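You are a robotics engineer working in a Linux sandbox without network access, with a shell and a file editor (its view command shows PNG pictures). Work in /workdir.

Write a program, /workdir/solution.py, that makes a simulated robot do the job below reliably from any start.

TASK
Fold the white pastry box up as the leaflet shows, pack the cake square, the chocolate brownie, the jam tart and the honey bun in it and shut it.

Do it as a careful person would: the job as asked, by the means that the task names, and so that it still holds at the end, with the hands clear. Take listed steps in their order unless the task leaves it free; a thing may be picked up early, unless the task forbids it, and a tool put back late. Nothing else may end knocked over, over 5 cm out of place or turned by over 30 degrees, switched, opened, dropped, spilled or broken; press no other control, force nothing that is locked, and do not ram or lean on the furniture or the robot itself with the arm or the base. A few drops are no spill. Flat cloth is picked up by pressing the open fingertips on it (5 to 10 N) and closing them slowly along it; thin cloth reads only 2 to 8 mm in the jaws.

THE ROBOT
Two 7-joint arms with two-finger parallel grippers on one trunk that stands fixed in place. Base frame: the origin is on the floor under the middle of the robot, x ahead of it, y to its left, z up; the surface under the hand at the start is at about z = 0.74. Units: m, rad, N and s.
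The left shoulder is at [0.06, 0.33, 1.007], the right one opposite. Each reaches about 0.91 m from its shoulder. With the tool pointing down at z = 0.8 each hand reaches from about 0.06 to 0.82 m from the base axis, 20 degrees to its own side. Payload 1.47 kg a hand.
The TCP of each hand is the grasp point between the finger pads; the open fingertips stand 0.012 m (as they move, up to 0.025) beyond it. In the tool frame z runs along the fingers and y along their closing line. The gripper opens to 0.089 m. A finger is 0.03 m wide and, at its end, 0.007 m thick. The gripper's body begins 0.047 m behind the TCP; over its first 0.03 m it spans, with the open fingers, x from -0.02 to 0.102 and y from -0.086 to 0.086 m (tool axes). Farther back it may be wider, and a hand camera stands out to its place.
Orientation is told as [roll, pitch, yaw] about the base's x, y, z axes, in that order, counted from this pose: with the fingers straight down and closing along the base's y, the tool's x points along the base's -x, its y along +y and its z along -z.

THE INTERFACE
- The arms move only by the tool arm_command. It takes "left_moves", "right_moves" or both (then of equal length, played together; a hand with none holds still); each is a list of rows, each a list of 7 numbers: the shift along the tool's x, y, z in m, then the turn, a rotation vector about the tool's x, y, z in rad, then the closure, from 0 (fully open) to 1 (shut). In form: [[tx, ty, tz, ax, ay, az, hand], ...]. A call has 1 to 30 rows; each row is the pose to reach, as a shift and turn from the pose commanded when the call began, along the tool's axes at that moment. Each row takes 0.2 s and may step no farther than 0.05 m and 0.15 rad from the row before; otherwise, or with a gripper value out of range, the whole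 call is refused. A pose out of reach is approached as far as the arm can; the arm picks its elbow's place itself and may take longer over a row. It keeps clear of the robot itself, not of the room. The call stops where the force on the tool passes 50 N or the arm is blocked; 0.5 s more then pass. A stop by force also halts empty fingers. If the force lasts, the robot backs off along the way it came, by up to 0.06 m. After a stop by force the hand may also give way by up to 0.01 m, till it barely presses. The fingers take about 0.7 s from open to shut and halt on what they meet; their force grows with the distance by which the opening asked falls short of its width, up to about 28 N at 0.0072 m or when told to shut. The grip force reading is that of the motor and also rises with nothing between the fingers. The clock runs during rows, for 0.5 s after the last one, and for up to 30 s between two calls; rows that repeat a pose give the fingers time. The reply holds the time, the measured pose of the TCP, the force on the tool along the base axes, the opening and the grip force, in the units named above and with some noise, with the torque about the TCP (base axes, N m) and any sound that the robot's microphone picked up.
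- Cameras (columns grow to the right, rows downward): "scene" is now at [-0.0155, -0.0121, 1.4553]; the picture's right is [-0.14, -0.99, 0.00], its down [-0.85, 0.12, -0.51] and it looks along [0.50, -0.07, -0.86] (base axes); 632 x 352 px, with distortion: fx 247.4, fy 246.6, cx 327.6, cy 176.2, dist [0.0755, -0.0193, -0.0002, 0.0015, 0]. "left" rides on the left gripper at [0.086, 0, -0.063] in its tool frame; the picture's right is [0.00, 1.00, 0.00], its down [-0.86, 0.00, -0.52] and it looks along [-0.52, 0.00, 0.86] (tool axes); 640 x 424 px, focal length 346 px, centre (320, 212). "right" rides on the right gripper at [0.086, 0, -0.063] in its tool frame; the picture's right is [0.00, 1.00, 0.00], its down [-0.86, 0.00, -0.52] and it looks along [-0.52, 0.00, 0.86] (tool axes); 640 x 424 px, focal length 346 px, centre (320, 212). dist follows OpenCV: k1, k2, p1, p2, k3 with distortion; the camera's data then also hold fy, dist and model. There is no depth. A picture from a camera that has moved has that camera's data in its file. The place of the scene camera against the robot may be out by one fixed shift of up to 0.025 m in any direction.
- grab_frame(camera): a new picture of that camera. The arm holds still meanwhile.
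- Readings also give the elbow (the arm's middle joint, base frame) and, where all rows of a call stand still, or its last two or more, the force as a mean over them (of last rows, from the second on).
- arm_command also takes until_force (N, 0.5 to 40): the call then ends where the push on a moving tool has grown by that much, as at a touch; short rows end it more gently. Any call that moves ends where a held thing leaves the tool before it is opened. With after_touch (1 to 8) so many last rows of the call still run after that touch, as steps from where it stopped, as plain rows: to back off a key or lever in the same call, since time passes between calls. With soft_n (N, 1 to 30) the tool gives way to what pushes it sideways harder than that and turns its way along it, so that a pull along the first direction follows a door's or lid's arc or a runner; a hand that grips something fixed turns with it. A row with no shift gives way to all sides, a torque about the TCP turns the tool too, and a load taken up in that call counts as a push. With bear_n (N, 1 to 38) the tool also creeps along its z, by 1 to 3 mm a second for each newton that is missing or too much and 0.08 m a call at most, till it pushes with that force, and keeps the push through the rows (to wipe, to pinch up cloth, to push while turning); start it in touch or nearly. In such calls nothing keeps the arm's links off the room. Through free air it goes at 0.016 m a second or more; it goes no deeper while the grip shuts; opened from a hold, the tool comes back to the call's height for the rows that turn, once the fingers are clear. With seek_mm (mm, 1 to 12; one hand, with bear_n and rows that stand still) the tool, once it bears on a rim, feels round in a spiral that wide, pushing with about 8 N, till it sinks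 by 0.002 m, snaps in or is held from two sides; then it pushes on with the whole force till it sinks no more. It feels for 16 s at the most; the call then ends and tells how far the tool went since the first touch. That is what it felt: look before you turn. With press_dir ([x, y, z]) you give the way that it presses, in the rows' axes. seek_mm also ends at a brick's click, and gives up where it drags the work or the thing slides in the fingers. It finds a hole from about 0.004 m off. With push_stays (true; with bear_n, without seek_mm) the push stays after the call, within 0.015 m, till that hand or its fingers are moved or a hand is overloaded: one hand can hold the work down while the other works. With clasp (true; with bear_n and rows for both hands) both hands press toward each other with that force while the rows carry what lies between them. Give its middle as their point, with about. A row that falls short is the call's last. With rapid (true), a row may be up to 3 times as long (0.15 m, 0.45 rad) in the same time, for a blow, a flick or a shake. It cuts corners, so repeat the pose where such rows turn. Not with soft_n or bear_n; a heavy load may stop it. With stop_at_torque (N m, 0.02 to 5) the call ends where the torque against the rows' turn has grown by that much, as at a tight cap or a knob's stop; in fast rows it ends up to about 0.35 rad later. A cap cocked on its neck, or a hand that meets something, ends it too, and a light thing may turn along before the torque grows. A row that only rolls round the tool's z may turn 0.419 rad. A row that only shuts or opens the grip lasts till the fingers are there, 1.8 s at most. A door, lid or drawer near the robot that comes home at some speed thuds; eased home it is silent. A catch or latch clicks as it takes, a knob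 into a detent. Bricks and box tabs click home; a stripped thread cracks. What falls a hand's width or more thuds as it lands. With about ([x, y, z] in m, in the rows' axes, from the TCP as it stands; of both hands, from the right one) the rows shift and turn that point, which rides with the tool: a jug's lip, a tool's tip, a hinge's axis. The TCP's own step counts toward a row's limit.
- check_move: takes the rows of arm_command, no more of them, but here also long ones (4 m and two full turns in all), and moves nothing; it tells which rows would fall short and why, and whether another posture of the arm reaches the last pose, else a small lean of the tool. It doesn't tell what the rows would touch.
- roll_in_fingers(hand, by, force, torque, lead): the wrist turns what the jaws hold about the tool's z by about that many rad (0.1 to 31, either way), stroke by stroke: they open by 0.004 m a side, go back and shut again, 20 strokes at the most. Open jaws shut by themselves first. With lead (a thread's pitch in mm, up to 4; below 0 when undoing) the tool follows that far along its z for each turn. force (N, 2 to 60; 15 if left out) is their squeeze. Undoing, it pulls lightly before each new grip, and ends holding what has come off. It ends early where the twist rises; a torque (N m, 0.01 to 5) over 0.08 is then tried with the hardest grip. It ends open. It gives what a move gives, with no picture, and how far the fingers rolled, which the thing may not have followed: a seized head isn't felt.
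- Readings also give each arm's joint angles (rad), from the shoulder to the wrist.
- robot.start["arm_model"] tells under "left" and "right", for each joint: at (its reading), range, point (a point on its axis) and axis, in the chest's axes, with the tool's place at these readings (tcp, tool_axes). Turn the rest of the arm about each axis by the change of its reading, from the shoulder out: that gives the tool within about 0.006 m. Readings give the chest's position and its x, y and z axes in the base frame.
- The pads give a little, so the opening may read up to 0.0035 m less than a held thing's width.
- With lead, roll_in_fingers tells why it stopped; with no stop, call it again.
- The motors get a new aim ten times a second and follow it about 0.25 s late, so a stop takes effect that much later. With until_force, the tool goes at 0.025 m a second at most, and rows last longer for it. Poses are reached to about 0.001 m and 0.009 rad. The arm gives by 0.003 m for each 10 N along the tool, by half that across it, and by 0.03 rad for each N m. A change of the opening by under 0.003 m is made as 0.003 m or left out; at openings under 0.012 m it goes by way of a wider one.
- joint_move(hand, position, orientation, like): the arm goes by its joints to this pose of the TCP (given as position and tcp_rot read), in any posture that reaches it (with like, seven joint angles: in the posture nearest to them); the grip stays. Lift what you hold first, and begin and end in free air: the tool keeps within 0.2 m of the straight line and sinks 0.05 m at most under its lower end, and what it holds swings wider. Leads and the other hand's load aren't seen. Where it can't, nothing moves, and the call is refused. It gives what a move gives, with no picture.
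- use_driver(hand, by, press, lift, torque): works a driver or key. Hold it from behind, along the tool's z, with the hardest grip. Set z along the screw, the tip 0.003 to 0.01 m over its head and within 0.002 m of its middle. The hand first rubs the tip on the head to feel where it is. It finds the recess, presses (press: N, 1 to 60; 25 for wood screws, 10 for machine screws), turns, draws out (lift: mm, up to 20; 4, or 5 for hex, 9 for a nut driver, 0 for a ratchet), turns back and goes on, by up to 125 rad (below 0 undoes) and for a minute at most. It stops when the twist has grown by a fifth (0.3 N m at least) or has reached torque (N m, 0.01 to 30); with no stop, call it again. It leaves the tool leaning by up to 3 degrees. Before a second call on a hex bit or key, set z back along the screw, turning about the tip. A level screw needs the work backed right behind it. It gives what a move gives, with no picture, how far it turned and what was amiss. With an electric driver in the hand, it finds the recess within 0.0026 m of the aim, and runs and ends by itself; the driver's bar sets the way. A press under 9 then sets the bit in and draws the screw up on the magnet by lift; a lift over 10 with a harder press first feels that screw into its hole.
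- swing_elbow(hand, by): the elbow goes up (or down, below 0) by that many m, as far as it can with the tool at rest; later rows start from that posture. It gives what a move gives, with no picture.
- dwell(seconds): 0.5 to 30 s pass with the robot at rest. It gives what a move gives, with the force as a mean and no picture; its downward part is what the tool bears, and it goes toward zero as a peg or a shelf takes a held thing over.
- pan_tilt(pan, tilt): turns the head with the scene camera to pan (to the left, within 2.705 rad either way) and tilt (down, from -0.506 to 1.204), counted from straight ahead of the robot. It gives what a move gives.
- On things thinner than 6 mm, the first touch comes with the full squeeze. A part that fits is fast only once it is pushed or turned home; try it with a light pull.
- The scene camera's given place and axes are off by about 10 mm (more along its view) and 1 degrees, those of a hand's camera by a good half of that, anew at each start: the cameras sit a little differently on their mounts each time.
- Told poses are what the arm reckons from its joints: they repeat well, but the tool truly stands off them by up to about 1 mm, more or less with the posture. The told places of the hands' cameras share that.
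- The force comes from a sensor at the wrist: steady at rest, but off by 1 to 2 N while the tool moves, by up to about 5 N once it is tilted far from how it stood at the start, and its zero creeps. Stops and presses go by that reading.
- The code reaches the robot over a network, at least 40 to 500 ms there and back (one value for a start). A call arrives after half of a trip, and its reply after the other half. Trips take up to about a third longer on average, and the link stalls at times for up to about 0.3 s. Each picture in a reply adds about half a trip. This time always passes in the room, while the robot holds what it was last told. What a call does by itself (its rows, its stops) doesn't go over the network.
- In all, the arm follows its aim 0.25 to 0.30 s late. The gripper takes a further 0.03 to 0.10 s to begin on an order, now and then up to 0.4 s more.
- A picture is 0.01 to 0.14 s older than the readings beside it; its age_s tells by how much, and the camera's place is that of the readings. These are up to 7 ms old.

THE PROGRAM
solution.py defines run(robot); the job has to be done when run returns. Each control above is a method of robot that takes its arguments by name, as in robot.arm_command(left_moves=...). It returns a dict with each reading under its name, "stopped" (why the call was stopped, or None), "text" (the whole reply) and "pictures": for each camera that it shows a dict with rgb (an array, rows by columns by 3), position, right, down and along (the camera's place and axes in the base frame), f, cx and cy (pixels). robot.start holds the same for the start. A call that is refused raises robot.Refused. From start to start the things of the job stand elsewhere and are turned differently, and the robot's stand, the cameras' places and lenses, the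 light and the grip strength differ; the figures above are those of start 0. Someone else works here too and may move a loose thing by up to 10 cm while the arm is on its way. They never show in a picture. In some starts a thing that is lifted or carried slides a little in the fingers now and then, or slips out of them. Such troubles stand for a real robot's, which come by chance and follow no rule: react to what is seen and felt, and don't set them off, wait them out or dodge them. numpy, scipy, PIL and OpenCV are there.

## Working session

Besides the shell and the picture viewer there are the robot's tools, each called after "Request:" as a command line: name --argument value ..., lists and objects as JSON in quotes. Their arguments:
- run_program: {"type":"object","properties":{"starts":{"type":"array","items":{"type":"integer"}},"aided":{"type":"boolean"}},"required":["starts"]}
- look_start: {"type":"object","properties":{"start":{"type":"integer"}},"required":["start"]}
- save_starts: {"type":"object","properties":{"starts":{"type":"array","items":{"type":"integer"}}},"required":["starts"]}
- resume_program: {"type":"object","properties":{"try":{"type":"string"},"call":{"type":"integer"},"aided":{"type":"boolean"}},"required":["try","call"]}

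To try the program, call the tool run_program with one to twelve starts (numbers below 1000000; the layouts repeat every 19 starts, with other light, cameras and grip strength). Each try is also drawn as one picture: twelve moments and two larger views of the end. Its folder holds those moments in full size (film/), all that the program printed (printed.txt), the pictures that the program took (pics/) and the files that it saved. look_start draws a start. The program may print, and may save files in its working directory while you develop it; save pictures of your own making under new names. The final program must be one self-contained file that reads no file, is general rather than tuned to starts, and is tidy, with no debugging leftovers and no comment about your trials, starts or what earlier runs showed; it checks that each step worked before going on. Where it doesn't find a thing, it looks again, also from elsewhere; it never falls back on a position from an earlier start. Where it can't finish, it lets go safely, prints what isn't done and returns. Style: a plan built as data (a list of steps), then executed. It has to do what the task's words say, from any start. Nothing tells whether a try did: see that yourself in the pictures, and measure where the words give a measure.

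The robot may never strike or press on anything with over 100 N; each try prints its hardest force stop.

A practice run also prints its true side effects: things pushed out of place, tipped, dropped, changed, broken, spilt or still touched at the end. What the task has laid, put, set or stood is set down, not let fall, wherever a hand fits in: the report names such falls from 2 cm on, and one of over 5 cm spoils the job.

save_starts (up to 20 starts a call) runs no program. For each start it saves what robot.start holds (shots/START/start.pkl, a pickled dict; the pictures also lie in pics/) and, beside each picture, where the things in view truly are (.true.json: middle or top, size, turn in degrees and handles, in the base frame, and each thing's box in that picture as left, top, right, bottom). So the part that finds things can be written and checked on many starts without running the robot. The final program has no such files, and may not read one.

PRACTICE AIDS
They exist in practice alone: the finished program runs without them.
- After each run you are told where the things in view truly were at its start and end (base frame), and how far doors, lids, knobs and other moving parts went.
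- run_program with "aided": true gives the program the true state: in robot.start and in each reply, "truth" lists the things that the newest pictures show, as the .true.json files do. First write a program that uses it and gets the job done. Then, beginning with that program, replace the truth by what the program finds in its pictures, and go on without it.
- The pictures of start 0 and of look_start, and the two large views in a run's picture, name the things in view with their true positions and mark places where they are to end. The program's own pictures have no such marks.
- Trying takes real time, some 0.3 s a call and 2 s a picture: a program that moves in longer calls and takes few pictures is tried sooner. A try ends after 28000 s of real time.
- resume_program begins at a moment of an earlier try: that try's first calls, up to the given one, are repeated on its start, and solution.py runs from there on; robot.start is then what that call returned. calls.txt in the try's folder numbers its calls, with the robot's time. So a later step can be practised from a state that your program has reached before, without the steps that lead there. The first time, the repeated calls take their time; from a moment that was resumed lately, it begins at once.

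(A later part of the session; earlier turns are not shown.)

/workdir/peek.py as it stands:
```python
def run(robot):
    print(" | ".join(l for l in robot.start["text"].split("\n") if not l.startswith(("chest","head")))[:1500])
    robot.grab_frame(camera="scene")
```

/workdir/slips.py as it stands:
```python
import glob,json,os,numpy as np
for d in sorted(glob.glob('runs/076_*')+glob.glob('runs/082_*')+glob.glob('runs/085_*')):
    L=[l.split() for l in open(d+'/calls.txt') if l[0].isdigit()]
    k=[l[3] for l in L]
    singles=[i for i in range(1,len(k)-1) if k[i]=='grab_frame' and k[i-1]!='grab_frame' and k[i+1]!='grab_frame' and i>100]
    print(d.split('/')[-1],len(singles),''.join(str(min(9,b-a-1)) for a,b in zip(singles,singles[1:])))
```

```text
truly, at the start (base frame, m): white pastry box middle [0.443, -0.153, 0.741], turned 154.0 degrees; cake square middle [0.426, 0.114, 0.752], turned 160.0 degrees; white pastry box inside top [0.442, -0.154, 0.743], turned 154.0 degrees; chocolate brownie middle [0.449, 0.207, 0.751], turned 43.0 degrees; jam tart middle [0.313, 0.032, 0.75], turned 109.0 degrees; honey bun middle [0.332, 0.239, 0.752], turned 159.0 degrees; white pastry box right side middle [0.347, -0.107, 0.741], turned to 0.0 degrees (shut 90.0, open 0.0); white pastry box right front ear middle [0.395, -0.006, 0.741], turned to -0.0 degrees (shut 90.0, open 0.0); white pastry box right back ear middle [0.299, -0.207, 0.741], turned to 0.0 degrees (shut 90.0, open 0.0); white pastry box front wall middle [0.49, -0.052, 0.741], turned to 0.0 degrees (shut 90.0, open 0.0); folded yellow t-shirt middle [0.41, 0.401, 0.77], turned -89.0 degrees; white pastry box back wall middle [0.395, -0.253, 0.741], turned to -0.0 degrees (shut 90.0, open 0.0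); white pastry box wall top middle [0.502, -0.027, 0.741], turned to -0.0 degrees (shut 90.0, open 0.0); white pastry box inner wall middle [0.514, -0.003, 0.742], turned to -0.0 degrees (shut 90.0, open 0.0); folded pink t-shirt middle [0.416, 0.407, 0.75], turned -91.0 degrees; white pastry box left side middle [0.538, -0.199, 0.741], turned to 0.0 degrees (shut 90.0, open 0.0)
truly, at the end (base frame, m): white pastry box inside top [0.42, 0.002, 0.743], turned 180.0 degrees; white pastry box wall top middle [0.42, 0.087, 0.791], turned to 88.8 degrees (shut 90.0, open 0.0); white pastry box lid middle [0.42, -0.003, 0.789], turned to 93.3 degrees (shut 90.0, open 0.0); white pastry box lid flap middle [0.42, 0.079, 0.768], turned to 86.4 degrees (shut 90.0, open 0.0); white pastry box inner wall middle [0.42, 0.083, 0.766], turned to 90.3 degrees (shut 90.0, open 0.0); white pastry box front wall middle [0.42, 0.09, 0.766], turned to 89.4 degrees (shut 90.0, open 0.0); white pastry box right lid wing middle [0.343, 0.0, 0.77], turned to 91.3 degrees (shut 90.0, open 0.0); white pastry box left lid wing middle [0.496, -0.001, 0.77], turned to 91.4 degrees (shut 90.0, open 0.0); white pastry box right side middle [0.339, 0.004, 0.766], turned to 91.2 degrees (shut 90.0, open 0.0); white pastry box left side middle [0.501, 0.004, 0.766], turned to 90.5 degrees (shut 90.0, open 0.0); white pastry box back wall middle [0.42, -0.084, 0.766], turned to 87.5 degrees (shut 90.0, open 0.0); box leaflet middle [0.7, -0.208, 0.873], turned -93.0 degrees; folded yellow t-shirt middle [0.41, 0.401, 0.77], turned -89.0 degrees; folded pink t-shirt middle [0.416, 0.407, 0.75], turned -91.0 degrees; t-shirt leaflet middle [0.739, 0.3, 0.873], turned -90.0 degrees
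truly, parts that move: white pastry box right side turns from 90 (shut) to 0 (open) degrees: 0 at the start, 0 to 137.2 on the way, 91.2 at the end; white pastry box right front ear turns from 90 (shut) to 0 (open) degrees: -0 at the start, -3.5 to 172 on the way, 89.6 at the end; white pastry box right back ear turns from 90 (shut) to 0 (open) degrees: 0 at the start, -4.4 to 172 on the way, 89.5 at the end; white pastry box front wall turns from 90 (shut) to 0 (open) degrees: 0 at the start, 0 to 93 on the way, 89.4 at the end; white pastry box back wall turns from 90 (shut) to 0 (open) degrees: -0 at the start, -0 to 91 on the way, 87.5 at the end; white pastry box wall top turns from 90 (shut) to 0 (open) degrees: -0 at the start, -0 to 98.3 on the way, 88.8 at the end; white pastry box inner wall turns from 90 (shut) to 0 (open) degrees: -0 at the start, -0 to 110.5 on the way, 90.3 at the end; white pastry box left side turns from 90 (shut) to 0 (open) degrees: 0 at the start, 0 to 140.5 on the way, 90.5 at the end

start 143: the program ran to its end; ended at 561 s after 275 calls; force stops 0; side effects: none; picture: runs/090_start143/film.png
truly, at the start (base frame, m): white pastry box middle [0.362, -0.235, 0.741], turned 162.0 degrees; cake square middle [0.329, 0.038, 0.752], turned 21.0 degrees; white pastry box inside top [0.362, -0.237, 0.743], turned 162.0 degrees; chocolate brownie middle [0.521, 0.03, 0.751], turned 54.0 degrees; jam tart middle [0.416, 0.196, 0.75], turned 36.0 degrees; honey bun middle [0.244, 0.023, 0.752], turned 168.0 degrees; box leaflet middle [0.656, -0.318, 0.873], turned -91.0 degrees; white pastry box left side middle [0.463, -0.267, 0.741], turned to 0.0 degrees (shut 90.0, open 0.0); white pastry box left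 back ear middle [0.43, -0.373, 0.741], turned to 0.0 degrees (shut 90.0, open 0.0); white pastry box left front ear middle [0.497, -0.16, 0.741], turned to -0.0 degrees (shut 90.0, open 0.0); white pastry box left lid wing middle [0.387, -0.474, 0.741], turned to 0.0 degrees (shut 90.0, open 0.0); white pastry box back wall middle [0.329, -0.341, 0.741], turned to -0.0 degrees (shut 90.0, open 0.0); white pastry box inner wall middle [0.413, -0.076, 0.741], turned to 0.0 degrees (shut 90.0, open 0.0); white pastry box front wall middle [0.396, -0.129, 0.741], turned to -0.0 degrees (shut 90.0, open 0.0); white pastry box wall top middle [0.404, -0.102, 0.741], turned to -0.0 degrees (shut 90.0, open 0.0); white pastry box lid middle [0.296, -0.442, 0.741], turned to 0.0 degrees (shut 90.0, open 0.0)
truly, at the end (base frame, m): white pastry box inside top [0.418, 0.0, 0.743], turned -180.0 degrees; white pastry box wall top middle [0.418, 0.085, 0.791], turned to 87.9 degrees (shut 90.0, open 0.0); white pastry box lid middle [0.418, -0.005, 0.789], turned to 93.5 degrees (shut 90.0, open 0.0); white pastry box lid flap middle [0.418, 0.077, 0.768], turned to 86.2 degrees (shut 90.0, open 0.0); white pastry box inner wall middle [0.418, 0.082, 0.767], turned to 91.2 degrees (shut 90.0, open 0.0); white pastry box front wall middle [0.418, 0.089, 0.766], turned to 89.4 degrees (shut 90.0, open 0.0); white pastry box right lid wing middle [0.342, -0.002, 0.77], turned to 90.9 degrees (shut 90.0, open 0.0); white pastry box left lid wing middle [0.495, -0.002, 0.77], turned to 90.6 degrees (shut 90.0, open 0.0); white pastry box right side middle [0.337, 0.002, 0.766], turned to 91.3 degrees (shut 90.0, open 0.0); white pastry box left side middle [0.5, 0.002, 0.766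], turned to 90.4 degrees (shut 90.0, open 0.0); white pastry box back wall middle [0.418, -0.086, 0.766], turned to 87.5 degrees (shut 90.0, open 0.0); box leaflet middle [0.656, -0.318, 0.873], turned -91.0 degrees; t-shirt leaflet middle [0.689, 0.25, 0.873], turned -90.0 degrees; folded yellow t-shirt middle [0.36, 0.351, 0.77], turned -89.0 degrees; folded pink t-shirt middle [0.366, 0.356, 0.75], turned -91.0 degrees
truly, parts that move: white pastry box left side turns from 90 (shut) to 0 (open) degrees: 0 at the start, 0 to 141.9 on the way, 90.4 at the end; white pastry box left back ear turns from 90 (shut) to 0 (open) degrees: 0 at the start, -15.2 to 172 on the way, 89.5 at the end; white pastry box left front ear turns from 90 (shut) to 0 (open) degrees: -0 at the start, -15.3 to 172 on the way, 89.6 at the end; white pastry box left lid wing turns from 90 (shut) to 0 (open) degrees: 0 at the start, 0 to 172 on the way, 90.6 at the end; white pastry box back wall turns from 90 (shut) to 0 (open) degrees: -0 at the start, -0 to 90.8 on the way, 87.5 at the end; white pastry box inner wall turns from 90 (shut) to 0 (open) degrees: 0 at the start, 0 to 110.2 on the way, 91.2 at the end; white pastry box front wall turns from 90 (shut) to 0 (open) degrees: -0 at the start, -0 to 93 on the way, 89.4 at the end; white pastry box wall top turns from 90 (shut) to 0 (open) degrees: -0 at the start, -0 to 98.5 on the way, 87.9 at the end

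start 144: the program ran to its end; ended at 609 s after 304 calls; force stops 0; side effects: none; picture: runs/090_start144/film.png
truly, at the start (base frame, m): white pastry box middle [0.396, -0.165, 0.741], turned -164.0 degrees; cake square middle [0.323, 0.124, 0.752], turned -53.0 degrees; white pastry box inside top [0.396, -0.166, 0.743], turned -164.0 degrees; chocolate brownie middle [0.42, 0.122, 0.751], turned 170.0 degrees; jam tart middle [0.402, 0.259, 0.75], turned 97.0 degrees; honey bun middle [0.523, 0.231, 0.752], turned -24.0 degrees; white pastry box left side middle [0.498, -0.136, 0.741], turned to 0.0 degrees (shut 90.0, open 0.0); white pastry box left front ear middle [0.467, -0.028, 0.741], turned to -0.0 degrees (shut 90.0, open 0.0); white pastry box front wall middle [0.365, -0.057, 0.741], turned to -0.0 degrees (shut 90.0, open 0.0); box leaflet middle [0.691, -0.099, 0.873], turned -88.0 degrees; white pastry box wall top middle [0.358, -0.031, 0.741], turned to -0.0 degrees (shut 90.0, open 0.0); white pastry box inner wall middle [0.35, -0.004, 0.741], turned to 0.0 degrees (shut 90.0, open 0.0); white pastry box left back ear middle [0.528, -0.242, 0.741], turned to 0.0 degrees (shut 90.0, open 0.0); folded yellow t-shirt middle [0.41, 0.451, 0.77], turned -89.0 degrees; white pastry box back wall middle [0.426, -0.272, 0.741], turned to -0.0 degrees (shut 90.0, open 0.0); white pastry box right side middle [0.294, -0.193, 0.741], turned to 0.0 degrees (shut 90.0, open 0.0)
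truly, at the end (base frame, m): white pastry box inside top [0.422, 0.002, 0.743], turned 180.0 degrees; white pastry box wall top middle [0.423, 0.087, 0.791], turned to 87.4 degrees (shut 90.0, open 0.0); white pastry box lid middle [0.422, -0.004, 0.79], turned to 92.6 degrees (shut 90.0, open 0.0); white pastry box lid flap middle [0.423, 0.079, 0.77], turned to 87.0 degrees (shut 90.0, open 0.0); white pastry box inner wall middle [0.423, 0.083, 0.767], turned to 91.7 degrees (shut 90.0, open 0.0); white pastry box front wall middle [0.423, 0.09, 0.766], turned to 89.4 degrees (shut 90.0, open 0.0); white pastry box right lid wing middle [0.346, 0.0, 0.771], turned to 90.7 degrees (shut 90.0, open 0.0); white pastry box left lid wing middle [0.499, -0.001, 0.771], turned to 90.8 degrees (shut 90.0, open 0.0); white pastry box left side middle [0.504, 0.003, 0.766], turned to 89.9 degrees (shut 90.0, open 0.0); white pastry box right side middle [0.341, 0.003, 0.766], turned to 89.2 degrees (shut 90.0, open 0.0); white pastry box back wall middle [0.422, -0.084, 0.766], turned to 87.4 degrees (shut 90.0, open 0.0); box leaflet middle [0.691, -0.099, 0.873], turned -88.0 degrees
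truly, parts that move: white pastry box left side turns from 90 (shut) to 0 (open) degrees: 0 at the start, 0 to 141 on the way, 89.9 at the end; white pastry box left front ear turns from 90 (shut) to 0 (open) degrees: -0 at the start, -13.4 to 172 on the way, 89.6 at the end; white pastry box front wall turns from 90 (shut) to 0 (open) degrees: -0 at the start, -0 to 94.7 on the way, 89.4 at the end; white pastry box wall top turns from 90 (shut) to 0 (open) degrees: -0 at the start, -0 to 98.6 on the way, 87.4 at the end; white pastry box inner wall turns from 90 (shut) to 0 (open) degrees: 0 at the start, -0.3 to 108.6 on the way, 91.7 at the end; white pastry box left back ear turns from 90 (shut) to 0 (open) degrees: 0 at the start, -13.3 to 172 on the way, 89.4 at the end; white pastry box back wall turns from 90 (shut) to 0 (open) degrees: -0 at the start, -0.1 to 91.2 on the way, 87.4 at the end; white pastry box right side turns from 90 (shut) to 0 (open) degrees: 0 at the start, 0 to 138.1 on the way, 89.2 at the end

start 145: the program ran to its end; ended at 674 s after 282 calls; force stops 1, the hardest at 50 N; side effects: none; picture: runs/090_start145/film.png
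truly, at the start (base frame, m): white pastry box middle [0.462, -0.034, 0.741], turned 163.0 degrees; cake square middle [0.329, 0.224, 0.752], turned -114.0 degrees; white pastry box inside top [0.462, -0.036, 0.743], turned 163.0 degrees; chocolate brownie middle [0.415, 0.213, 0.751], turned 86.0 degrees; jam tart middle [0.379, 0.335, 0.75], turned 45.0 degrees; honey bun middle [0.562, 0.239, 0.752], turned 19.0 degrees; white pastry box back wall middle [0.429, -0.14, 0.741], turned to -0.0 degrees (shut 90.0, open 0.0); white pastry box left side middle [0.564, -0.066, 0.741], turned to 0.0 degrees (shut 90.0, open 0.0); white pastry box right side middle [0.361, -0.003, 0.741], turned to 0.0 degrees (shut 90.0, open 0.0); white pastry box left back ear middle [0.53, -0.172, 0.741], turned to 0.0 degrees (shut 90.0, open 0.0); white pastry box right back ear middle [0.328, -0.108, 0.741], turned to 0.0 degrees (shut 90.0, open 0.0); white pastry box front wall middle [0.495, 0.072, 0.741], turned to -0.0 degrees (shut 90.0, open 0.0); white pastry box wall top middle [0.504, 0.099, 0.741], turned to -0.0 degrees (shut 90.0, open 0.0); white pastry box left front ear middle [0.597, 0.041, 0.741], turned to -0.0 degrees (shut 90.0, open 0.0); box leaflet middle [0.718, -0.089, 0.873], turned -92.0 degrees; white pastry box right front ear middle [0.395, 0.105, 0.741], turned to -0.0 degrees (shut 90.0, open 0.0)
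truly, at the end (base frame, m): white pastry box inside top [0.421, 0.003, 0.743], turned -179.0 degrees; white pastry box wall top middle [0.42, 0.088, 0.791], turned to 88.5 degrees (shut 90.0, open 0.0); white pastry box lid middle [0.421, -0.002, 0.79], turned to 93.1 degrees (shut 90.0, open 0.0); white pastry box lid flap middle [0.42, 0.08, 0.769], turned to 86.6 degrees (shut 90.0, open 0.0); white pastry box inner wall middle [0.42, 0.085, 0.767], turned to 90.7 degrees (shut 90.0, open 0.0); white pastry box front wall middle [0.42, 0.092, 0.766], turned to 89.4 degrees (shut 90.0, open 0.0); white pastry box left lid wing middle [0.497, 0.002, 0.771], turned to 92.4 degrees (shut 90.0, open 0.0); white pastry box right lid wing middle [0.345, 0.0, 0.771], turned to 92.7 degrees (shut 90.0, open 0.0); white pastry box right side middle [0.34, 0.004, 0.766], turned to 91.0 degrees (shut 90.0, open 0.0); white pastry box left side middle [0.502, 0.006, 0.766], turned to 90.3 degrees (shut 90.0, open 0.0); white pastry box back wall middle [0.422, -0.083, 0.766], turned to 87.5 degrees (shut 90.0, open 0.0); box leaflet middle [0.718, -0.089, 0.873], turned -92.0 degrees
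truly, parts that move: white pastry box back wall turns from 90 (shut) to 0 (open) degrees: -0 at the start, -0.2 to 91.4 on the way, 87.5 at the end; white pastry box left side turns from 90 (shut) to 0 (open) degrees: 0 at the start, 0 to 141.1 on the way, 90.3 at the end; white pastry box right side turns from 90 (shut) to 0 (open) degrees: 0 at the start, 0 to 137.3 on the way, 91 at the end; white pastry box left back ear turns from 90 (shut) to 0 (open) degrees: 0 at the start, -13.6 to 172 on the way, 90 at the end; white pastry box right back ear turns from 90 (shut) to 0 (open) degrees: 0 at the start, -4.7 to 172 on the way, 90 at the end; white pastry box front wall turns from 90 (shut) to 0 (open) degrees: -0 at the start, -0 to 94 on the way, 89.4 at the end; white pastry box wall top turns from 90 (shut) to 0 (open) degrees: -0 at the start, -0 to 98.3 on the way, 88.5 at the end; white pastry box left front ear turns from 90 (shut) to 0 (open) degrees: -0 at the start, -13.7 to 172 on the way, 89.6 at the end

start 146: the program ran to its end; ended at 609 s after 278 calls; force stops 0; side effects: none; picture: runs/090_start146/film.png
truly, at the start (base frame, m): white pastry box middle [0.417, -0.251, 0.741], turned -178.0 degrees; cake square middle [0.499, 0.161, 0.752], turned -12.0 degrees; white pastry box inside top [0.417, -0.253, 0.743], turned -178.0 degrees; chocolate brownie middle [0.464, 0.018, 0.751], turned -94.0 degrees; jam tart middle [0.304, 0.17, 0.75], turned -27.0 degrees; honey bun middle [0.336, 0.024, 0.752], turned -60.0 degrees; white pastry box right side middle [0.31, -0.255, 0.741], turned to 0.0 degrees (shut 90.0, open 0.0); white pastry box front wall middle [0.413, -0.14, 0.741], turned to -0.0 degrees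 (shut 90.0, open 0.0); white pastry box back wall middle [0.42, -0.363, 0.741], turned to -0.0 degrees (shut 90.0, open 0.0); white pastry box left side middle [0.523, -0.248, 0.741], turned to 0.0 degrees (shut 90.0, open 0.0); white pastry box wall top middle [0.412, -0.112, 0.741], turned to -0.0 degrees (shut 90.0, open 0.0); white pastry box right front ear middle [0.307, -0.143, 0.741], turned to -0.0 degrees (shut 90.0, open 0.0); white pastry box right back ear middle [0.315, -0.366, 0.741], turned to 0.0 degrees (shut 90.0, open 0.0); white pastry box inner wall middle [0.411, -0.085, 0.741], turned to 0.0 degrees (shut 90.0, open 0.0); white pastry box left front ear middle [0.519, -0.135, 0.741], turned to -0.0 degrees (shut 90.0, open 0.0); box leaflet middle [0.669, -0.305, 0.873], turned -92.0 degrees
truly, at the end (base frame, m): white pastry box inside top [0.422, 0.002, 0.743], turned -180.0 degrees; white pastry box wall top middle [0.422, 0.087, 0.791], turned to 90.6 degrees (shut 90.0, open 0.0); white pastry box lid middle [0.422, -0.003, 0.789], turned to 93.3 degrees (shut 90.0, open 0.0); white pastry box lid flap middle [0.422, 0.079, 0.768], turned to 86.4 degrees (shut 90.0, open 0.0); white pastry box inner wall middle [0.422, 0.083, 0.766], turned to 88.6 degrees (shut 90.0, open 0.0); white pastry box front wall middle [0.422, 0.091, 0.766], turned to 89.4 degrees (shut 90.0, open 0.0); white pastry box left lid wing middle [0.498, 0.0, 0.77], turned to 91.1 degrees (shut 90.0, open 0.0); white pastry box right lid wing middle [0.345, 0.0, 0.77], turned to 91.5 degrees (shut 90.0, open 0.0); white pastry box left side middle [0.503, 0.004, 0.766], turned to 90.1 degrees (shut 90.0, open 0.0); white pastry box right side middle [0.34,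 0.004, 0.766], turned to 90.1 degrees (shut 90.0, open 0.0); white pastry box back wall middle [0.422, -0.084, 0.766], turned to 87.5 degrees (shut 90.0, open 0.0); box leaflet middle [0.669, -0.305, 0.873], turned -92.0 degrees; t-shirt leaflet middle [0.689, 0.25, 0.873], turned -90.0 degrees; folded yellow t-shirt middle [0.36, 0.351, 0.77], turned -89.0 degrees; folded pink t-shirt middle [0.366, 0.357, 0.75], turned -91.0 degrees
truly, parts that move: white pastry box right side turns from 90 (shut) to 0 (open) degrees: 0 at the start, 0 to 137.3 on the way, 90.1 at the end; white pastry box front wall turns from 90 (shut) to 0 (open) degrees: -0 at the start, -0 to 91.4 on the way, 89.4 at the end; white pastry box back wall turns from 90 (shut) to 0 (open) degrees: -0 at the start, -0.4 to 91.3 on the way, 87.5 at the end; white pastry box left side turns from 90 (shut) to 0 (open) degrees: 0 at the start, 0 to 141.1 on the way, 90.1 at the end; white pastry box wall top turns from 90 (shut) to 0 (open) degrees: -0 at the start, -0 to 98.3 on the way, 90.6 at the end; white pastry box right front ear turns from 90 (shut) to 0 (open) degrees: -0 at the start, -3.7 to 172 on the way, 89.6 at the end; white pastry box right back ear turns from 90 (shut) to 0 (open) degrees: 0 at the start, -5.2 to 172 on the way, 89.4 at the end; white pastry box inner wall turns from 90 (shut) to 0 (open) degrees: 0 at the start, 0 to 110.1 on the way, 88.6 at the end

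start 150: the program ran to its end; ended at 576 s after 278 calls; force stops 0; side effects: none; picture: runs/090_start150/film.png
truly, at the start (base frame, m): white pastry box middle [0.383, -0.165, 0.741], turned -176.0 degrees; cake square middle [0.535, 0.1, 0.752], turned 143.0 degrees; white pastry box inside top [0.383, -0.167, 0.743], turned -176.0 degrees; chocolate brownie middle [0.423, 0.258, 0.751], turned 101.0 degrees; jam tart middle [0.279, 0.058, 0.75], turned 169.0 degrees; honey bun middle [0.369, 0.143, 0.752], turned 29.0 degrees; box leaflet middle [0.647, -0.187, 0.873], turned -85.0 degrees; white pastry box left back ear middle [0.496, -0.269, 0.741], turned to 0.0 degrees (shut 90.0, open 0.0); white pastry box left side middle [0.489, -0.158, 0.741], turned to 0.0 degrees (shut 90.0, open 0.0); white pastry box back wall middle [0.39, -0.276, 0.741], turned to -0.0 degrees (shut 90.0, open 0.0); white pastry box left lid wing middle [0.493, -0.379, 0.741], turned to 0.0 degrees (shut 90.0, open 0.0); white pastry box left front ear middle [0.482, -0.046, 0.741], turned to -0.0 degrees (shut 90.0, open 0.0); white pastry box lid middle [0.397, -0.382, 0.741], turned to 0.0 degrees (shut 90.0, open 0.0); white pastry box inner wall middle [0.372, 0.001, 0.741], turned to 0.0 degrees (shut 90.0, open 0.0); white pastry box front wall middle [0.376, -0.054, 0.741], turned to -0.0 degrees (shut 90.0, open 0.0); white pastry box wall top middle [0.374, -0.026, 0.741], turned to -0.0 degrees (shut 90.0, open 0.0)
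truly, at the end (base frame, m): white pastry box inside top [0.399, 0.002, 0.743], turned 180.0 degrees; white pastry box wall top middle [0.399, 0.087, 0.79], turned to 90.7 degrees (shut 90.0, open 0.0); white pastry box lid middle [0.399, -0.004, 0.789], turned to 93.3 degrees (shut 90.0, open 0.0); white pastry box lid flap middle [0.399, 0.079, 0.768], turned to 86.4 degrees (shut 90.0, open 0.0); white pastry box inner wall middle [0.399, 0.083, 0.766], turned to 88.5 degrees (shut 90.0, open 0.0); white pastry box front wall middle [0.399, 0.09, 0.766], turned to 89.4 degrees (shut 90.0, open 0.0); white pastry box right lid wing middle [0.322, 0.0, 0.77], turned to 90.7 degrees (shut 90.0, open 0.0); white pastry box left lid wing middle [0.476, -0.001, 0.77], turned to 90.3 degrees (shut 90.0, open 0.0); white pastry box right side middle [0.318, 0.004, 0.766], turned to 91.3 degrees (shut 90.0, open 0.0); white pastry box left side middle [0.48, 0.003, 0.766], turned to 90.6 degrees (shut 90.0, open 0.0); white pastry box back wall middle [0.399, -0.084, 0.766], turned to 87.5 degrees (shut 90.0, open 0.0); box leaflet middle [0.647, -0.187, 0.873], turned -85.0 degrees; t-shirt leaflet middle [0.689, 0.35, 0.873], turned -90.0 degrees
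truly, parts that move: white pastry box left back ear turns from 90 (shut) to 0 (open) degrees: 0 at the start, -13.8 to 172 on the way, 89.5 at the end; white pastry box left side turns from 90 (shut) to 0 (open) degrees: 0 at the start, 0 to 141.3 on the way, 90.6 at the end; white pastry box back wall turns from 90 (shut) to 0 (open) degrees: -0 at the start, -0.1 to 90.9 on the way, 87.5 at the end; white pastry box left lid wing turns from 90 (shut) to 0 (open) degrees: 0 at the start, 0 to 172 on the way, 90.3 at the end; white pastry box left front ear turns from 90 (shut) to 0 (open) degrees: -0 at the start, -13.8 to 172 on the way, 89.6 at the end; white pastry box lid turns from 90 (shut) to 0 (open) degrees: 0 at the start, -2.3 to 93.3 on the way, 93.3 at the end; white pastry box inner wall turns from 90 (shut) to 0 (open) degrees: 0 at the start, 0 to 110.2 on the way, 88.5 at the end; white pastry box front wall turns from 90 (shut) to 0 (open) degrees: -0 at the start, -0 to 93.3 on the way, 89.4 at the end
```

```bash
cd /workdir && sed -i "s/for d in sorted(.*/for d in sorted(glob.glob('runs\/'+__import__('sys').argv[1]+'_*')):/" slips.py && python slips.py 090 && cat > ends.py <<'E'
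import sys,glob,cv2,numpy as np
T=[]
for d in sorted(glob.glob(f'runs/{sys.argv[1]}_*')):
    P=sorted(glob.glob(d+'/pics/*_left.png'))
    a=cv2.imread(P[-4])[50:330,190:450]; b=cv2.imread(P[-1])[50:330,190:450]
    t=cv2.resize(np.hstack([a,b]),None,fx=0.72,fy=0.72,interpolation=cv2.INTER_AREA); cv2.putText(t,d[-3:],(2,14),0,0.5,(0,255,255),2); T.append(t)
cv2.imwrite('v/a.png',np.vstack([np.hstack(T[i:i+3]) for i in range(0,len(T),3)]))
E
python ends.py 090; cat cl.py
```

```text
090_start134 20 1313113131131311313
090_start135 20 1313113131131311313
090_start136 20 1313113131131311313
090_start137 20 1313114131131311313
090_start138 23 1313113131121131311313
090_start140 20 1313115131131311313
090_start142 21 13131141311313113113
090_start143 20 1313114131141311313
090_start144 32 1311311313113131131211211211313
090_start145 20 1313114131131311313
090_start146 20 1313114131131311313
090_start150 20 1313114131131311313
import sys,glob
for r in sys.argv[1:]:
    L=[l.split() for l in open(glob.glob(f'/workdir/runs/{r}*')[0]+'/calls.txt')]; t=0; s=r+'\n'; new=True
    for n,tt,_,k,*_ in L:
        d=float(tt)-t; t=float(tt)
        if k=='grab_frame':
            if not new: s+='\n' if int(n)<200 or int(n)>255 else ' | '
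            new=True; continue
        s+=(f'{n}: ' if new else '')+f'{d:.1f}'+('J' if k=='joint_move' else '')+' '; new=False
    print(s)
```

View /workdir/v/a.png

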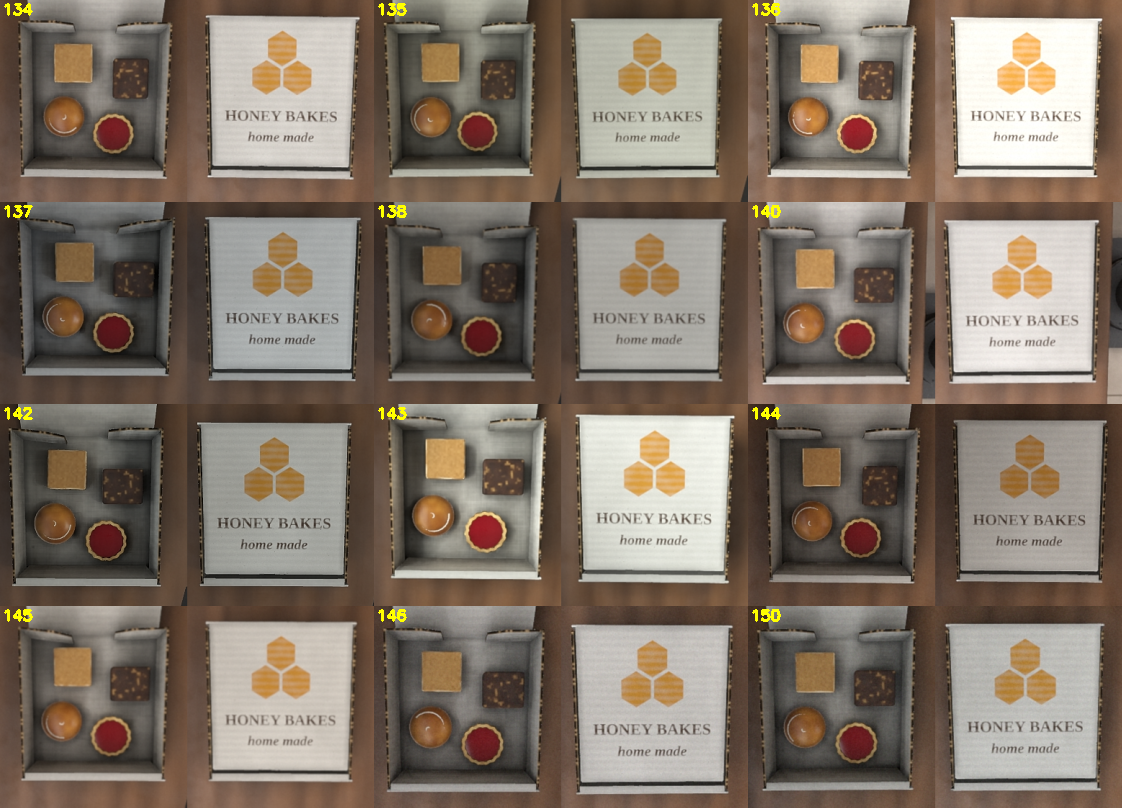

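```bash
cd /workdir && python cl.py 090_start135 090_start134 090_start137 090_start142 090_start145 | cut -c1-170 | awk -F: '!/:/ || $1+0<185'; cat > ex.py <<'E'
import glob,cv2,numpy as np
T=[]
for r,sl in (('144',slice(-17,-5)),('138',slice(-16,-10))):
    for p in sorted(glob.glob(f'runs/090_start{r}/pics/*_left.png'))[sl]:
        t=cv2.resize(cv2.imread(p),(213,141),interpolation=cv2.INTER_AREA); cv2.putText(t,r+' '+p.split('/')[-1][:3],(2,14),0,0.45,(0,255,255),1); T.append(t)
cv2.imwrite('v/a.png',np.vstack([np.hstack(T[i:i+6]) for i in range(0,len(T),6)]))
E
python ex.py
```

```text
090_start135
2: 9.4 1.3 
6: 3.0 
9: 3.1 
12: 2.9 
14: 4.1 
16: 4.9 
19: 1.8 1.5 4.2 1.5 2.0 
26: 3.1 1.8 1.5 1.6 3.8 1.7 3.0 3.3 4.6 1.5 
38: 3.3 1.2 1.5 1.6 6.3 3.4 1.3 2.2 
48: 1.9 1.4 1.7 2.2 3.7 3.1 2.2 1.2 1.8 
59: 2.4 1.5 1.6 2.2 3.8 3.1 2.0 1.3 2.0 
70: 3.0 5.4 1.7 1.7 1.0 3.8 3.1 2.1 1.4 5.5 
82: 2.2 5.6 1.4 1.6 1.1 3.8 3.1 2.1 2.1 5.4 
94: 2.6 1.9 2.3 3.1 3.8 1.9 
102: 3.4 5.4 1.5 1.6 4.9 1.6 1.3 2.0 2.7 3.4 5.5 
115: 6.2 1.0 2.5 1.6 1.3 3.6 1.6 2.1 3.7 0.8 1.6 1.1 1.8 1.4 1.5 2.6 1.2 1.7 1.8 2.2 2.9 2.3 1.4 5.4 
141: 3.2 5.7 2.3 4.9 6.1 6.4 
149: 6.5 2.5 2.6 1.9 3.3 3.2 5.7 4.2 3.5 3.2 5.6 4.3 2.3 2.7 3.0 2.9 3.4 3.5 3.2 
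170: 4.5 1.9 1.6 2.2 4.1 2.5 1.8 4.1 2.4 1.8 2.0 3.0 
184: 3.7 

090_start134
2: 9.4 1.3 
6: 3.1 
9: 3.2 
12: 3.3 
14: 4.2 
16: 4.9 
19: 2.0 1.5 4.2 1.7 1.3 
26: 1.8 1.5 3.3 1.4 1.6 
33: 1.6 1.5 3.3 1.5 1.4 
40: 2.2 2.5 2.3 1.6 3.9 2.1 3.2 3.3 4.3 1.5 
52: 3.2 1.3 1.4 1.7 6.3 3.5 1.3 2.3 
62: 2.7 1.5 1.6 2.9 4.5 3.1 2.1 1.3 2.3 
73: 1.9 1.4 1.7 1.5 3.7 3.0 2.9 1.3 1.3 
84: 2.3 6.3 1.4 1.7 1.1 3.9 3.1 2.1 1.3 5.5 
96: 2.3 5.6 1.5 1.7 1.2 3.7 3.0 2.1 1.3 5.5 
108: 2.4 1.9 2.6 3.1 4.3 2.6 
116: 4.2 6.3 1.5 1.7 4.8 1.7 1.3 2.9 2.7 4.7 6.3 
129: 6.2 1.9 2.5 1.7 1.4 3.6 1.5 2.1 1.0 2.2 2.1 2.1J 1.9J 5.6 1.7J 2.8J 
147: 3.8 
150: 6.7 1.1 7.5 1.7 1.3 3.6 1.5 2.1 3.6 0.9 1.0 1.1 1.3 1.5 1.5 2.1 1.3 1.7 1.9 2.3 2.8 2.3 1.3 5.5 
176: 2.9 5.7 2.5 4.8 5.7 5.7 
184: 6.5 2.6 2.5 1.9 3.2 3.3 5.7 4.3 3.5 3.3 5.9 4.4 2.3 2.6 3.2 2.8 3.6 2.4 3.1  | 205: 4.2 1.9 1.7 1.4 4.2 2.4 2.6 4.1 3.3 1.6 2.1 3.7  | 219: 3.2  | 221: 2.4  | 223: 3

090_start137
2: 9.8 1.4 
6: 3.2 
9: 3.4 
12: 3.3 
14: 3.2 
16: 5.3 
19: 2.2 1.6 4.4 1.6 1.6 
26: 1.8 1.6 3.4 1.6 1.6 
33: 1.8 1.6 3.4 1.6 1.7 
40: 2.7 1.8 1.6 1.8 3.9 2.4 3.2 3.4 4.7 1.6 
52: 2.7 1.5 1.6 1.8 6.4 2.8 1.6 1.6 
62: 2.1 1.6 1.9 2.2 3.8 3.2 2.3 1.4 2.1 
73: 2.7 1.6 1.8 1.6 3.8 3.2 2.3 1.4 1.4 
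84: 2.5 5.6 1.6 1.8 1.5 3.8 3.2 3.0 1.4 7.0 
96: 2.5 5.7 1.6 1.9 1.2 3.8 3.2 2.2 1.4 5.7 1.8J 
109: 2.8 2.0 2.8 3.2 4.4 2.1 
117: 3.8 5.6 1.6 1.8 5.3 1.8 1.4 2.5 2.8 3.8 5.7 
130: 6.5 1.2 2.7 1.8 1.4 3.3 1.6 2.2 1.1 2.2 2.2 1.2J 5.8 
145: 4.6 
148: 7.7 1.2 2.6 1.9 1.4 3.2 1.6 2.3 3.6 2.0 1.0 1.2 1.5 1.6 1.6 2.2 1.4 1.8 2.0 2.5 3.5 2.4 1.4 5.6 2.1J 
175: 3.5 5.8 2.6 2.5 2.0 5.6 
183: 2.4 1.6 1.9 2.2 3.6 3.2 3.0 1.4 2.2 

090_start142
2: 9.5 1.2 
6: 3.1 
9: 3.2 
12: 3.1 
14: 3.6 
16: 4.4 
19: 2.0 1.4 4.3 1.4 1.3 
26: 1.5 1.4 3.3 1.6 1.4 
33: 1.6 1.4 3.3 1.4 1.4 
40: 2.3 1.7 1.5 1.7 3.6 2.0 3.1 3.2 4.1 1.4 
52: 2.5 1.2 1.5 1.6 6.3 2.6 1.3 1.6 
62: 2.7 2.2 1.6 2.1 3.6 3.1 2.0 1.3 2.1 
73: 1.9 1.5 1.6 1.4 3.7 2.6 2.4 2.2 1.3 
84: 2.1 5.5 1.4 1.7 1.1 3.7 3.0 2.1 1.2 5.5 
96: 2.4 5.4 1.4 1.7 1.0 3.7 3.0 2.2 1.3 5.4 
108: 2.8 1.8 2.3 3.3 4.0 2.6 
116: 4.3 6.3 1.4 1.7 4.8 1.6 1.3 2.0 2.7 3.8 5.4 1.8J 
130: 6.1 1.0 2.5 1.6 2.1 3.6 1.6 2.0 3.9 0.9 1.0 1.1 1.2 1.5 2.1 2.1 1.2 1.7 1.8 2.3 2.8 2.2 1.3 5.4 
156: 3.2 5.7 2.3 4.8 5.9 5.6 
164: 6.5 2.6 3.2 1.9 3.0 3.2 5.7 4.0 3.5 3.2 5.7 4.0 2.3 2.6 3.2 2.8 3.3 2.2 3.0 

090_start145
2: 9.8 1.5 
6: 3.3 
9: 3.5 
12: 3.2 
14: 4.9 
16: 6.0 
19: 2.9 1.8 4.5 2.5 1.7 
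26: 2.8 1.8 3.6 1.8 2.4 
33: 2.7 1.8 3.6 1.9 2.4 
40: 2.7 2.7 1.9 1.9 4.3 1.9 4.1 3.5 4.5 1.9 
52: 3.5 1.5 2.6 1.9 6.6 3.7 1.8 1.9 
62: 3.1 1.7 1.9 2.4 4.1 3.3 2.4 1.7 3.0 
73: 2.2 2.0 1.9 1.8 4.7 2.9 2.5 2.4 1.6 
84: 2.6 5.8 1.9 1.9 2.1 4.0 3.3 2.4 1.4 5.8 
96: 3.6 5.8 1.7 1.9 1.5 3.9 3.3 2.4 1.6 5.7 
108: 2.9 3.0 3.5 3.4 4.2 2.9 
116: 4.5 5.8 1.9 2.0 5.0 2.0 1.5 2.3 3.0 3.9 5.7 
129: 6.6 1.4 3.6 2.0 2.5 3.4 1.7 2.3 4.1 1.1 1.9 1.0 1.4 2.1 1.7 2.4 2.9 1.5 2.0 2.2 2.5 3.2 2.5 1.6 5.7 2.6J 
157: 3.3 6.0 2.6 5.2 6.5 6.0 
165: 6.4 3.4 2.8 2.1 3.3 3.4 6.0 4.3 3.7 3.6 5.9 5.2 2.6 3.0 3.6 3.2 3.7 2.5 3.5 
```

View /workdir/v/a.png

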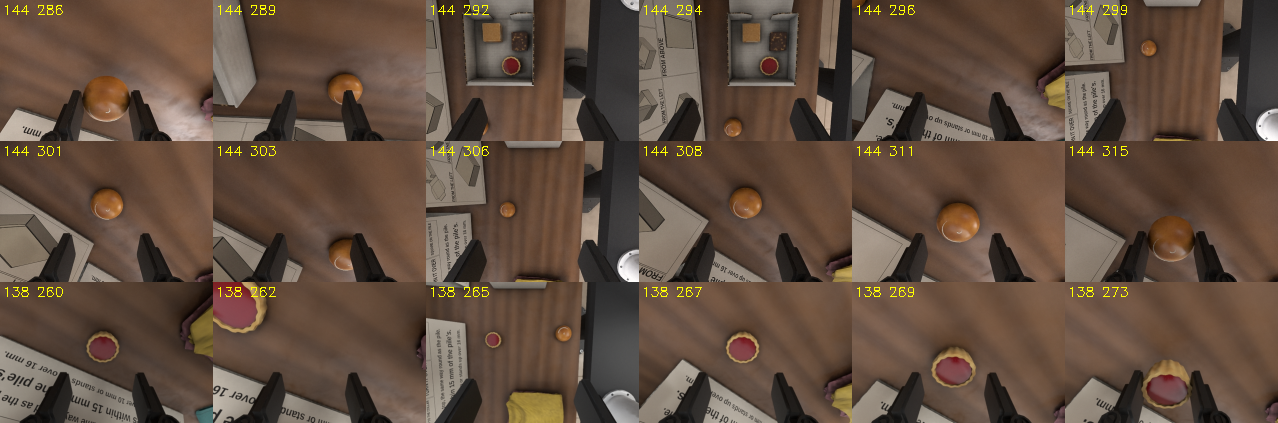

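```bash
cd /workdir; sed -n '210,216p;282,321p;397,421p;452,484p' src/c_job.py; cp peek.py solution.py
```

```text
def hold_down(job, hand, xy, R, force=20):
    """Pins the card to the table with shut fingertips, till the hand is moved again."""
    job.arms.travel(**{hand: job.box.tip((*xy, 100), R, low=True)})
    job.arms.move(**{hand: [job.box.tip((*xy, z), R, low=True) for z in (20, 6)]})
    job.arms.bear(hand, force)


def fold_ear(job, end, way, hand):
    """Pushes an ear round with shut fingers, then squeezes it flat on its side so that it stays square."""
    box, arms, R, sx, z = job.box, job.arms, slanted(hand), END[end][0], 25
    shaft = (50 - z) / -R[2, 2]
    outline = np.array([R @ (15 * a, b * half, -back) for a in (-1, 1) for b in (-1, 1)
                        for back, half in ((0, 4), (shaft, 11))])[:, :2]
    lead = -(outline[:, 1] * way).min()

    def push(angle, off=0):
        along, normal = np.array([-sx * sin(angle), way * cos(angle)]), np.array([sx * cos(angle), way * sin(angle)])
        depth = outline @ normal
        touch = np.average(outline, axis=0, weights=np.exp((depth.min() - depth) / 2))
        p = np.array([85 * sx, 83.2 * way]) + (38 - touch @ along) * along + (CARD / 2 + off - depth.min()) * normal
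        return box.tip((*p, z), R)

    def astride(x, beyond, gap, ask=None):
        return box.tip((sx * x, way * (83.2 + beyond + lead), z), R, gap, ask)

    ready = push(10, 14 + 49 * cos(job.state[end + " side"]))
    arms.travel(**{hand: ready.raised(60)})
    arms.move(step=20, **{hand: [ready] + [push(angle) for angle in np.linspace(10, 115, 7)]
                          + [astride(50, 15, 0), astride(52, 42, 0)]})
    arms.move(step=20, **{hand: [astride(68, 42, 30)] + [astride(85, 42, 58)] * 2
                          + [astride(85, -28, 58), astride(84, -33, 40), astride(83, -36, 20)] + [astride(82, -36, 6, 0)] * 3})
    arms.move(step=30, **{hand: [astride(84, -33, 40)] + [astride(85, -28, 58)] * 2
                          + [astride(85, 20, 58), astride(85, 20, 58).raised(60)]})


def fold_near_back_ear(job):
    hold_down(job, "right", (45, -235), slanted("right"))
    fold_ear(job, "near", -1, "left")
    job.arms.ease_off("right")


def fold_far_back_ear(job):
    hold_down(job, "left", (0, 55 if job.state["front wall"] < 10 else 35), slanted("left"))
    fold_ear(job, "far", -1, "right")
    job.arms.ease_off("left")


def on_back_ears(box, higher):
    return box.tip((0, -83, 49.5 + higher), axes(-UP, -Y), OPEN)


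def brace_sides(job):
    """Draws the sides upright by their front ears, then stands the open right fingers on the back ears to keep them so."""
    box, arms = job.box, job.arms

    def ear_top(end, t):
        side = job.state[end + " side"] + t * (92 - job.state[end + " side"])
        up, inward = cos(side) * END[end] + sin(side) * UP, cos(side) * UP - sin(side) * END[end]
        return 81.5 * END[end] + 83 * Y + CARD / 2 * UP + 40.5 * up + 51 * inward

    def on_front_ears(t, higher):
        far, near = ear_top("far", t), ear_top("near", t)
        return box.tip((far + near) / 2 + higher * UP, axes(np.cross(Y, far - near), Y), min(88.5, far[0] - near[0]))

    arms.travel(left=on_front_ears(0, 70), right=on_back_ears(box, 70))
    arms.move(left=on_front_ears(0, 12), right=on_back_ears(box, 20))
    arms.move(step=10, left=[on_front_ears(0, 1)] + [on_front_ears(t, -1) for t in (0, 0.2, 0.4, 0.6, 0.8, 1, 1)],
              right=[on_back_ears(box, z) for z in (20, 20, 20, 17, 14, 10, 4, 0)])
    arms.bear("right", 16)
    arms.ease_off("left", 85)


def roll_inner_wall(job):
    """Stands the front wall up, rolls the inner wall over the ears and presses it home."""
    box, arms = job.box, job.arms

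    def outer(wall, r, lean, gap=74):
        return box.tip(FRONT_HINGE + r * spoke(wall) + CARD / 2 * spoke(wall - 90), crosswise(lean), gap, pad=Y)

    def inner(angle, lean=0):
        top = min(88, angle - 90 if angle < 160 else 70 + 0.4 * (angle - 160))
        p = FRONT_HINGE + 49.2 * UP + 6.6 * spoke(90 + top) + 39 * spoke(angle) + CARD / 2 * spoke(angle - 90)
        return box.tip(p, crosswise(lean), (87 - p[1]) / cos(lean), pad=-Y)

    ready = outer(job.state["front wall"] - 13, 50, 40)
    brace_sides(job)
    arms.travel(left=ready.shifted(box.R @ (0, 15, 80)))
    arms.move(left=[ready.shifted(box.R @ (0, 15, 0)), ready])
    arms.move(step=20, left=[outer(55, 46, 42), outer(65, 45, 45), outer(78, 44, 52)] + [outer(93, 43, 60)] * 2)
    arms.move(step=20, left=[outer(93, 43, 60, 58), inner(141, 48), inner(170, 22), inner(195), inner(210)] + [inner(225)] * 2)
    if arms.gap("left") > 45:
        raise Failed("the inner wall does not roll over")
    arms.move(step=20, left=[inner(235), inner(243)])
    seat_tabs(job)
    job.state.update({"wall top": 89.0, "inner wall": 90.0})
    arms.bear("left", 25, rows=8, stays=False)
    arms.move(left=arms.aim["left"].raised(80), right=arms.aim["right"].raised(60))


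# ------------------------------------------------------------------------------------ the lid

FRONT_FOOT = np.array([0, 88.0, 0])
LID_HINGE = np.array([0, -86.5, 50.7])
TILT = 35
```

Request:
resume_program --try "090_start134" --call 137

```text
start 134: the program ran to its end; ended at 287 s after 1 calls; force stops 1, the hardest at 50 N; side effects: bake box front is still touched; bake box right back ear is still touched; bake box left back ear is still touched; picture: runs/091_start134/film.png
truly, at the start (base frame, m): white pastry box middle [0.439, -0.166, 0.741], turned 164.0 degrees; cake square middle [0.362, 0.241, 0.752], turned 145.0 degrees; white pastry box inside top [0.439, -0.167, 0.743], turned 164.0 degrees; chocolate brownie middle [0.438, 0.163, 0.751], turned -160.0 degrees; jam tart middle [0.544, 0.113, 0.75], turned -88.0 degrees; honey bun middle [0.319, 0.035, 0.752], turned 121.0 degrees; white pastry box front wall middle [0.47, -0.059, 0.741], turned to -0.0 degrees (shut 90.0, open 0.0); white pastry box wall top middle [0.478, -0.032, 0.741], turned to -0.0 degrees (shut 90.0, open 0.0); white pastry box right side middle [0.337, -0.136, 0.741], turned to 0.0 degrees (shut 90.0, open 0.0); white pastry box left side middle [0.541, -0.195, 0.741], turned to 0.0 degrees (shut 90.0, open 0.0); white pastry box right front ear middle [0.369, -0.028, 0.741], turned to -0.0 degrees (shut 90.0, open 0.0); white pastry box inner wall middle [0.486, -0.006, 0.741], turned to 0.0 degrees (shut 90.0, open 0.0); white pastry box left front ear middle [0.572, -0.087, 0.741], turned to -0.0 degrees (shut 90.0, open 0.0); white pastry box back wall middle [0.408, -0.273, 0.741], turned to -0.0 degrees (shut 90.0, open 0.0);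 folded yellow t-shirt middle [0.41, 0.401, 0.77], turned -89.0 degrees; box leaflet middle [0.701, -0.24, 0.873], turned -86.0 degrees
truly, at the end (base frame, m): white pastry box middle [0.382, -0.193, 0.745], turned 179.0 degrees; cake square middle [0.362, 0.241, 0.752], turned 145.0 degrees; white pastry box inside top [0.382, -0.194, 0.746], turned 179.0 degrees; chocolate brownie middle [0.438, 0.163, 0.751], turned -160.0 degrees; jam tart middle [0.544, 0.113, 0.75], turned -88.0 degrees; honey bun middle [0.319, 0.035, 0.752], turned 121.0 degrees; white pastry box inner wall middle [0.383, -0.122, 0.82], turned to 1.4 degrees (shut 90.0, open 0.0); white pastry box wall top middle [0.384, -0.104, 0.799], turned to 46.1 degrees (shut 90.0, open 0.0); white pastry box front wall middle [0.384, -0.104, 0.773], turned to 82.1 degrees (shut 90.0, open 0.0); white pastry box left back ear middle [0.434, -0.275, 0.766], turned to 96.8 degrees (shut 90.0, open 0.0); white pastry box right back ear middle [0.326, -0.271, 0.766], turned to 99.1 degrees (shut 90.0, open 0.0); white pastry box back wall middle [0.379, -0.304, 0.742], turned to 3.5 degrees (shut 90.0, open 0.0); white pastry box right front ear middle [0.332, -0.109, 0.772], turned to 90.3 degrees (shut 90.0, open 0.0); white pastry box left front ear middle [0.436, -0.112, 0.772], turned to 91.2 degrees (shut 90.0, open 0.0); white pastry box left side middle [0.463, -0.196, 0.769], turned to 90.5 degrees (shut 90.0, open 0.0); white pastry box right side middle [0.301, -0.192, 0.769], turned to 91.0 degrees (shut 90.0, open 0.0)
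truly, parts that move: white pastry box front wall turns from 90 (shut) to 0 (open) degrees: -0 at the start, -0 to 93.2 on the way, 82.1 at the end; white pastry box wall top turns from 90 (shut) to 0 (open) degrees: -0 at the start, -0 to 90 on the way, 46.1 at the end; white pastry box right side turns from 90 (shut) to 0 (open) degrees: 0 at the start, 0 to 137.5 on the way, 91 at the end; white pastry box left side turns from 90 (shut) to 0 (open) degrees: 0 at the start, 0 to 141.6 on the way, 90.5 at the end; white pastry box right front ear turns from 90 (shut) to 0 (open) degrees: -0 at the start, -4 to 172 on the way, 90.3 at the end; white pastry box inner wall turns from 90 (shut) to 0 (open) degrees: 0 at the start, 0 to 7.9 on the way, 1.4 at the end; white pastry box left front ear turns from 90 (shut) to 0 (open) degrees: -0 at the start, -14.5 to 172 on the way, 91.2 at the end; white pastry box back wall turns from 90 (shut) to 0 (open) degrees: -0 at the start, -0 to 26 on the way, 3.5 at the end
time: 287.0 | left_position: [0.3826, -0.0965, 0.8248] | left_tcp_rot: [1.042, 0.0, 3.119] | left_contact_force: [1.1, 2.2, -0.2] | left_moment: [-0.03, 0.07, -0.16] | left_finger_gap: 0.0556 | left_gripper_force: 0.8 | left_joint angles: [0.412, 0.344, 0.309, 2.302, 1.881, 0.702, -1.049] | left_elbow: [0.1871, 0.257, 1.266] | right_position: [0.383, -0.2633, 0.8007] | right_tcp_rot: [0.005, 0.0, 1.548] | right_contact_force: [0.0, -0.2, 3.6] | right_moment: [-0.1, 0.03, 0.01] | right_finger_gap: 0.0891 | right_gripper_force: 1.0 | right_joint angles: [-0.576, -0.178, 0.82, 2.733, 0.251, 0.55, 1.613] | right_elbow: [0.067, -0.2889, 1.3021] | left joints allow a turn about the tool's z of: [1.92, -4.189] | stops so far: 1, the hardest at 50 N | stopped in row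 2 (right hand): the force on the tool passed its limit at 50 N (the readings are from after the stop); the commanded pose is now the measured one
```

```bash
cd /workdir && ./mk final && cmp solution.py final_v4.py && echo restored
```

```text
restored
```

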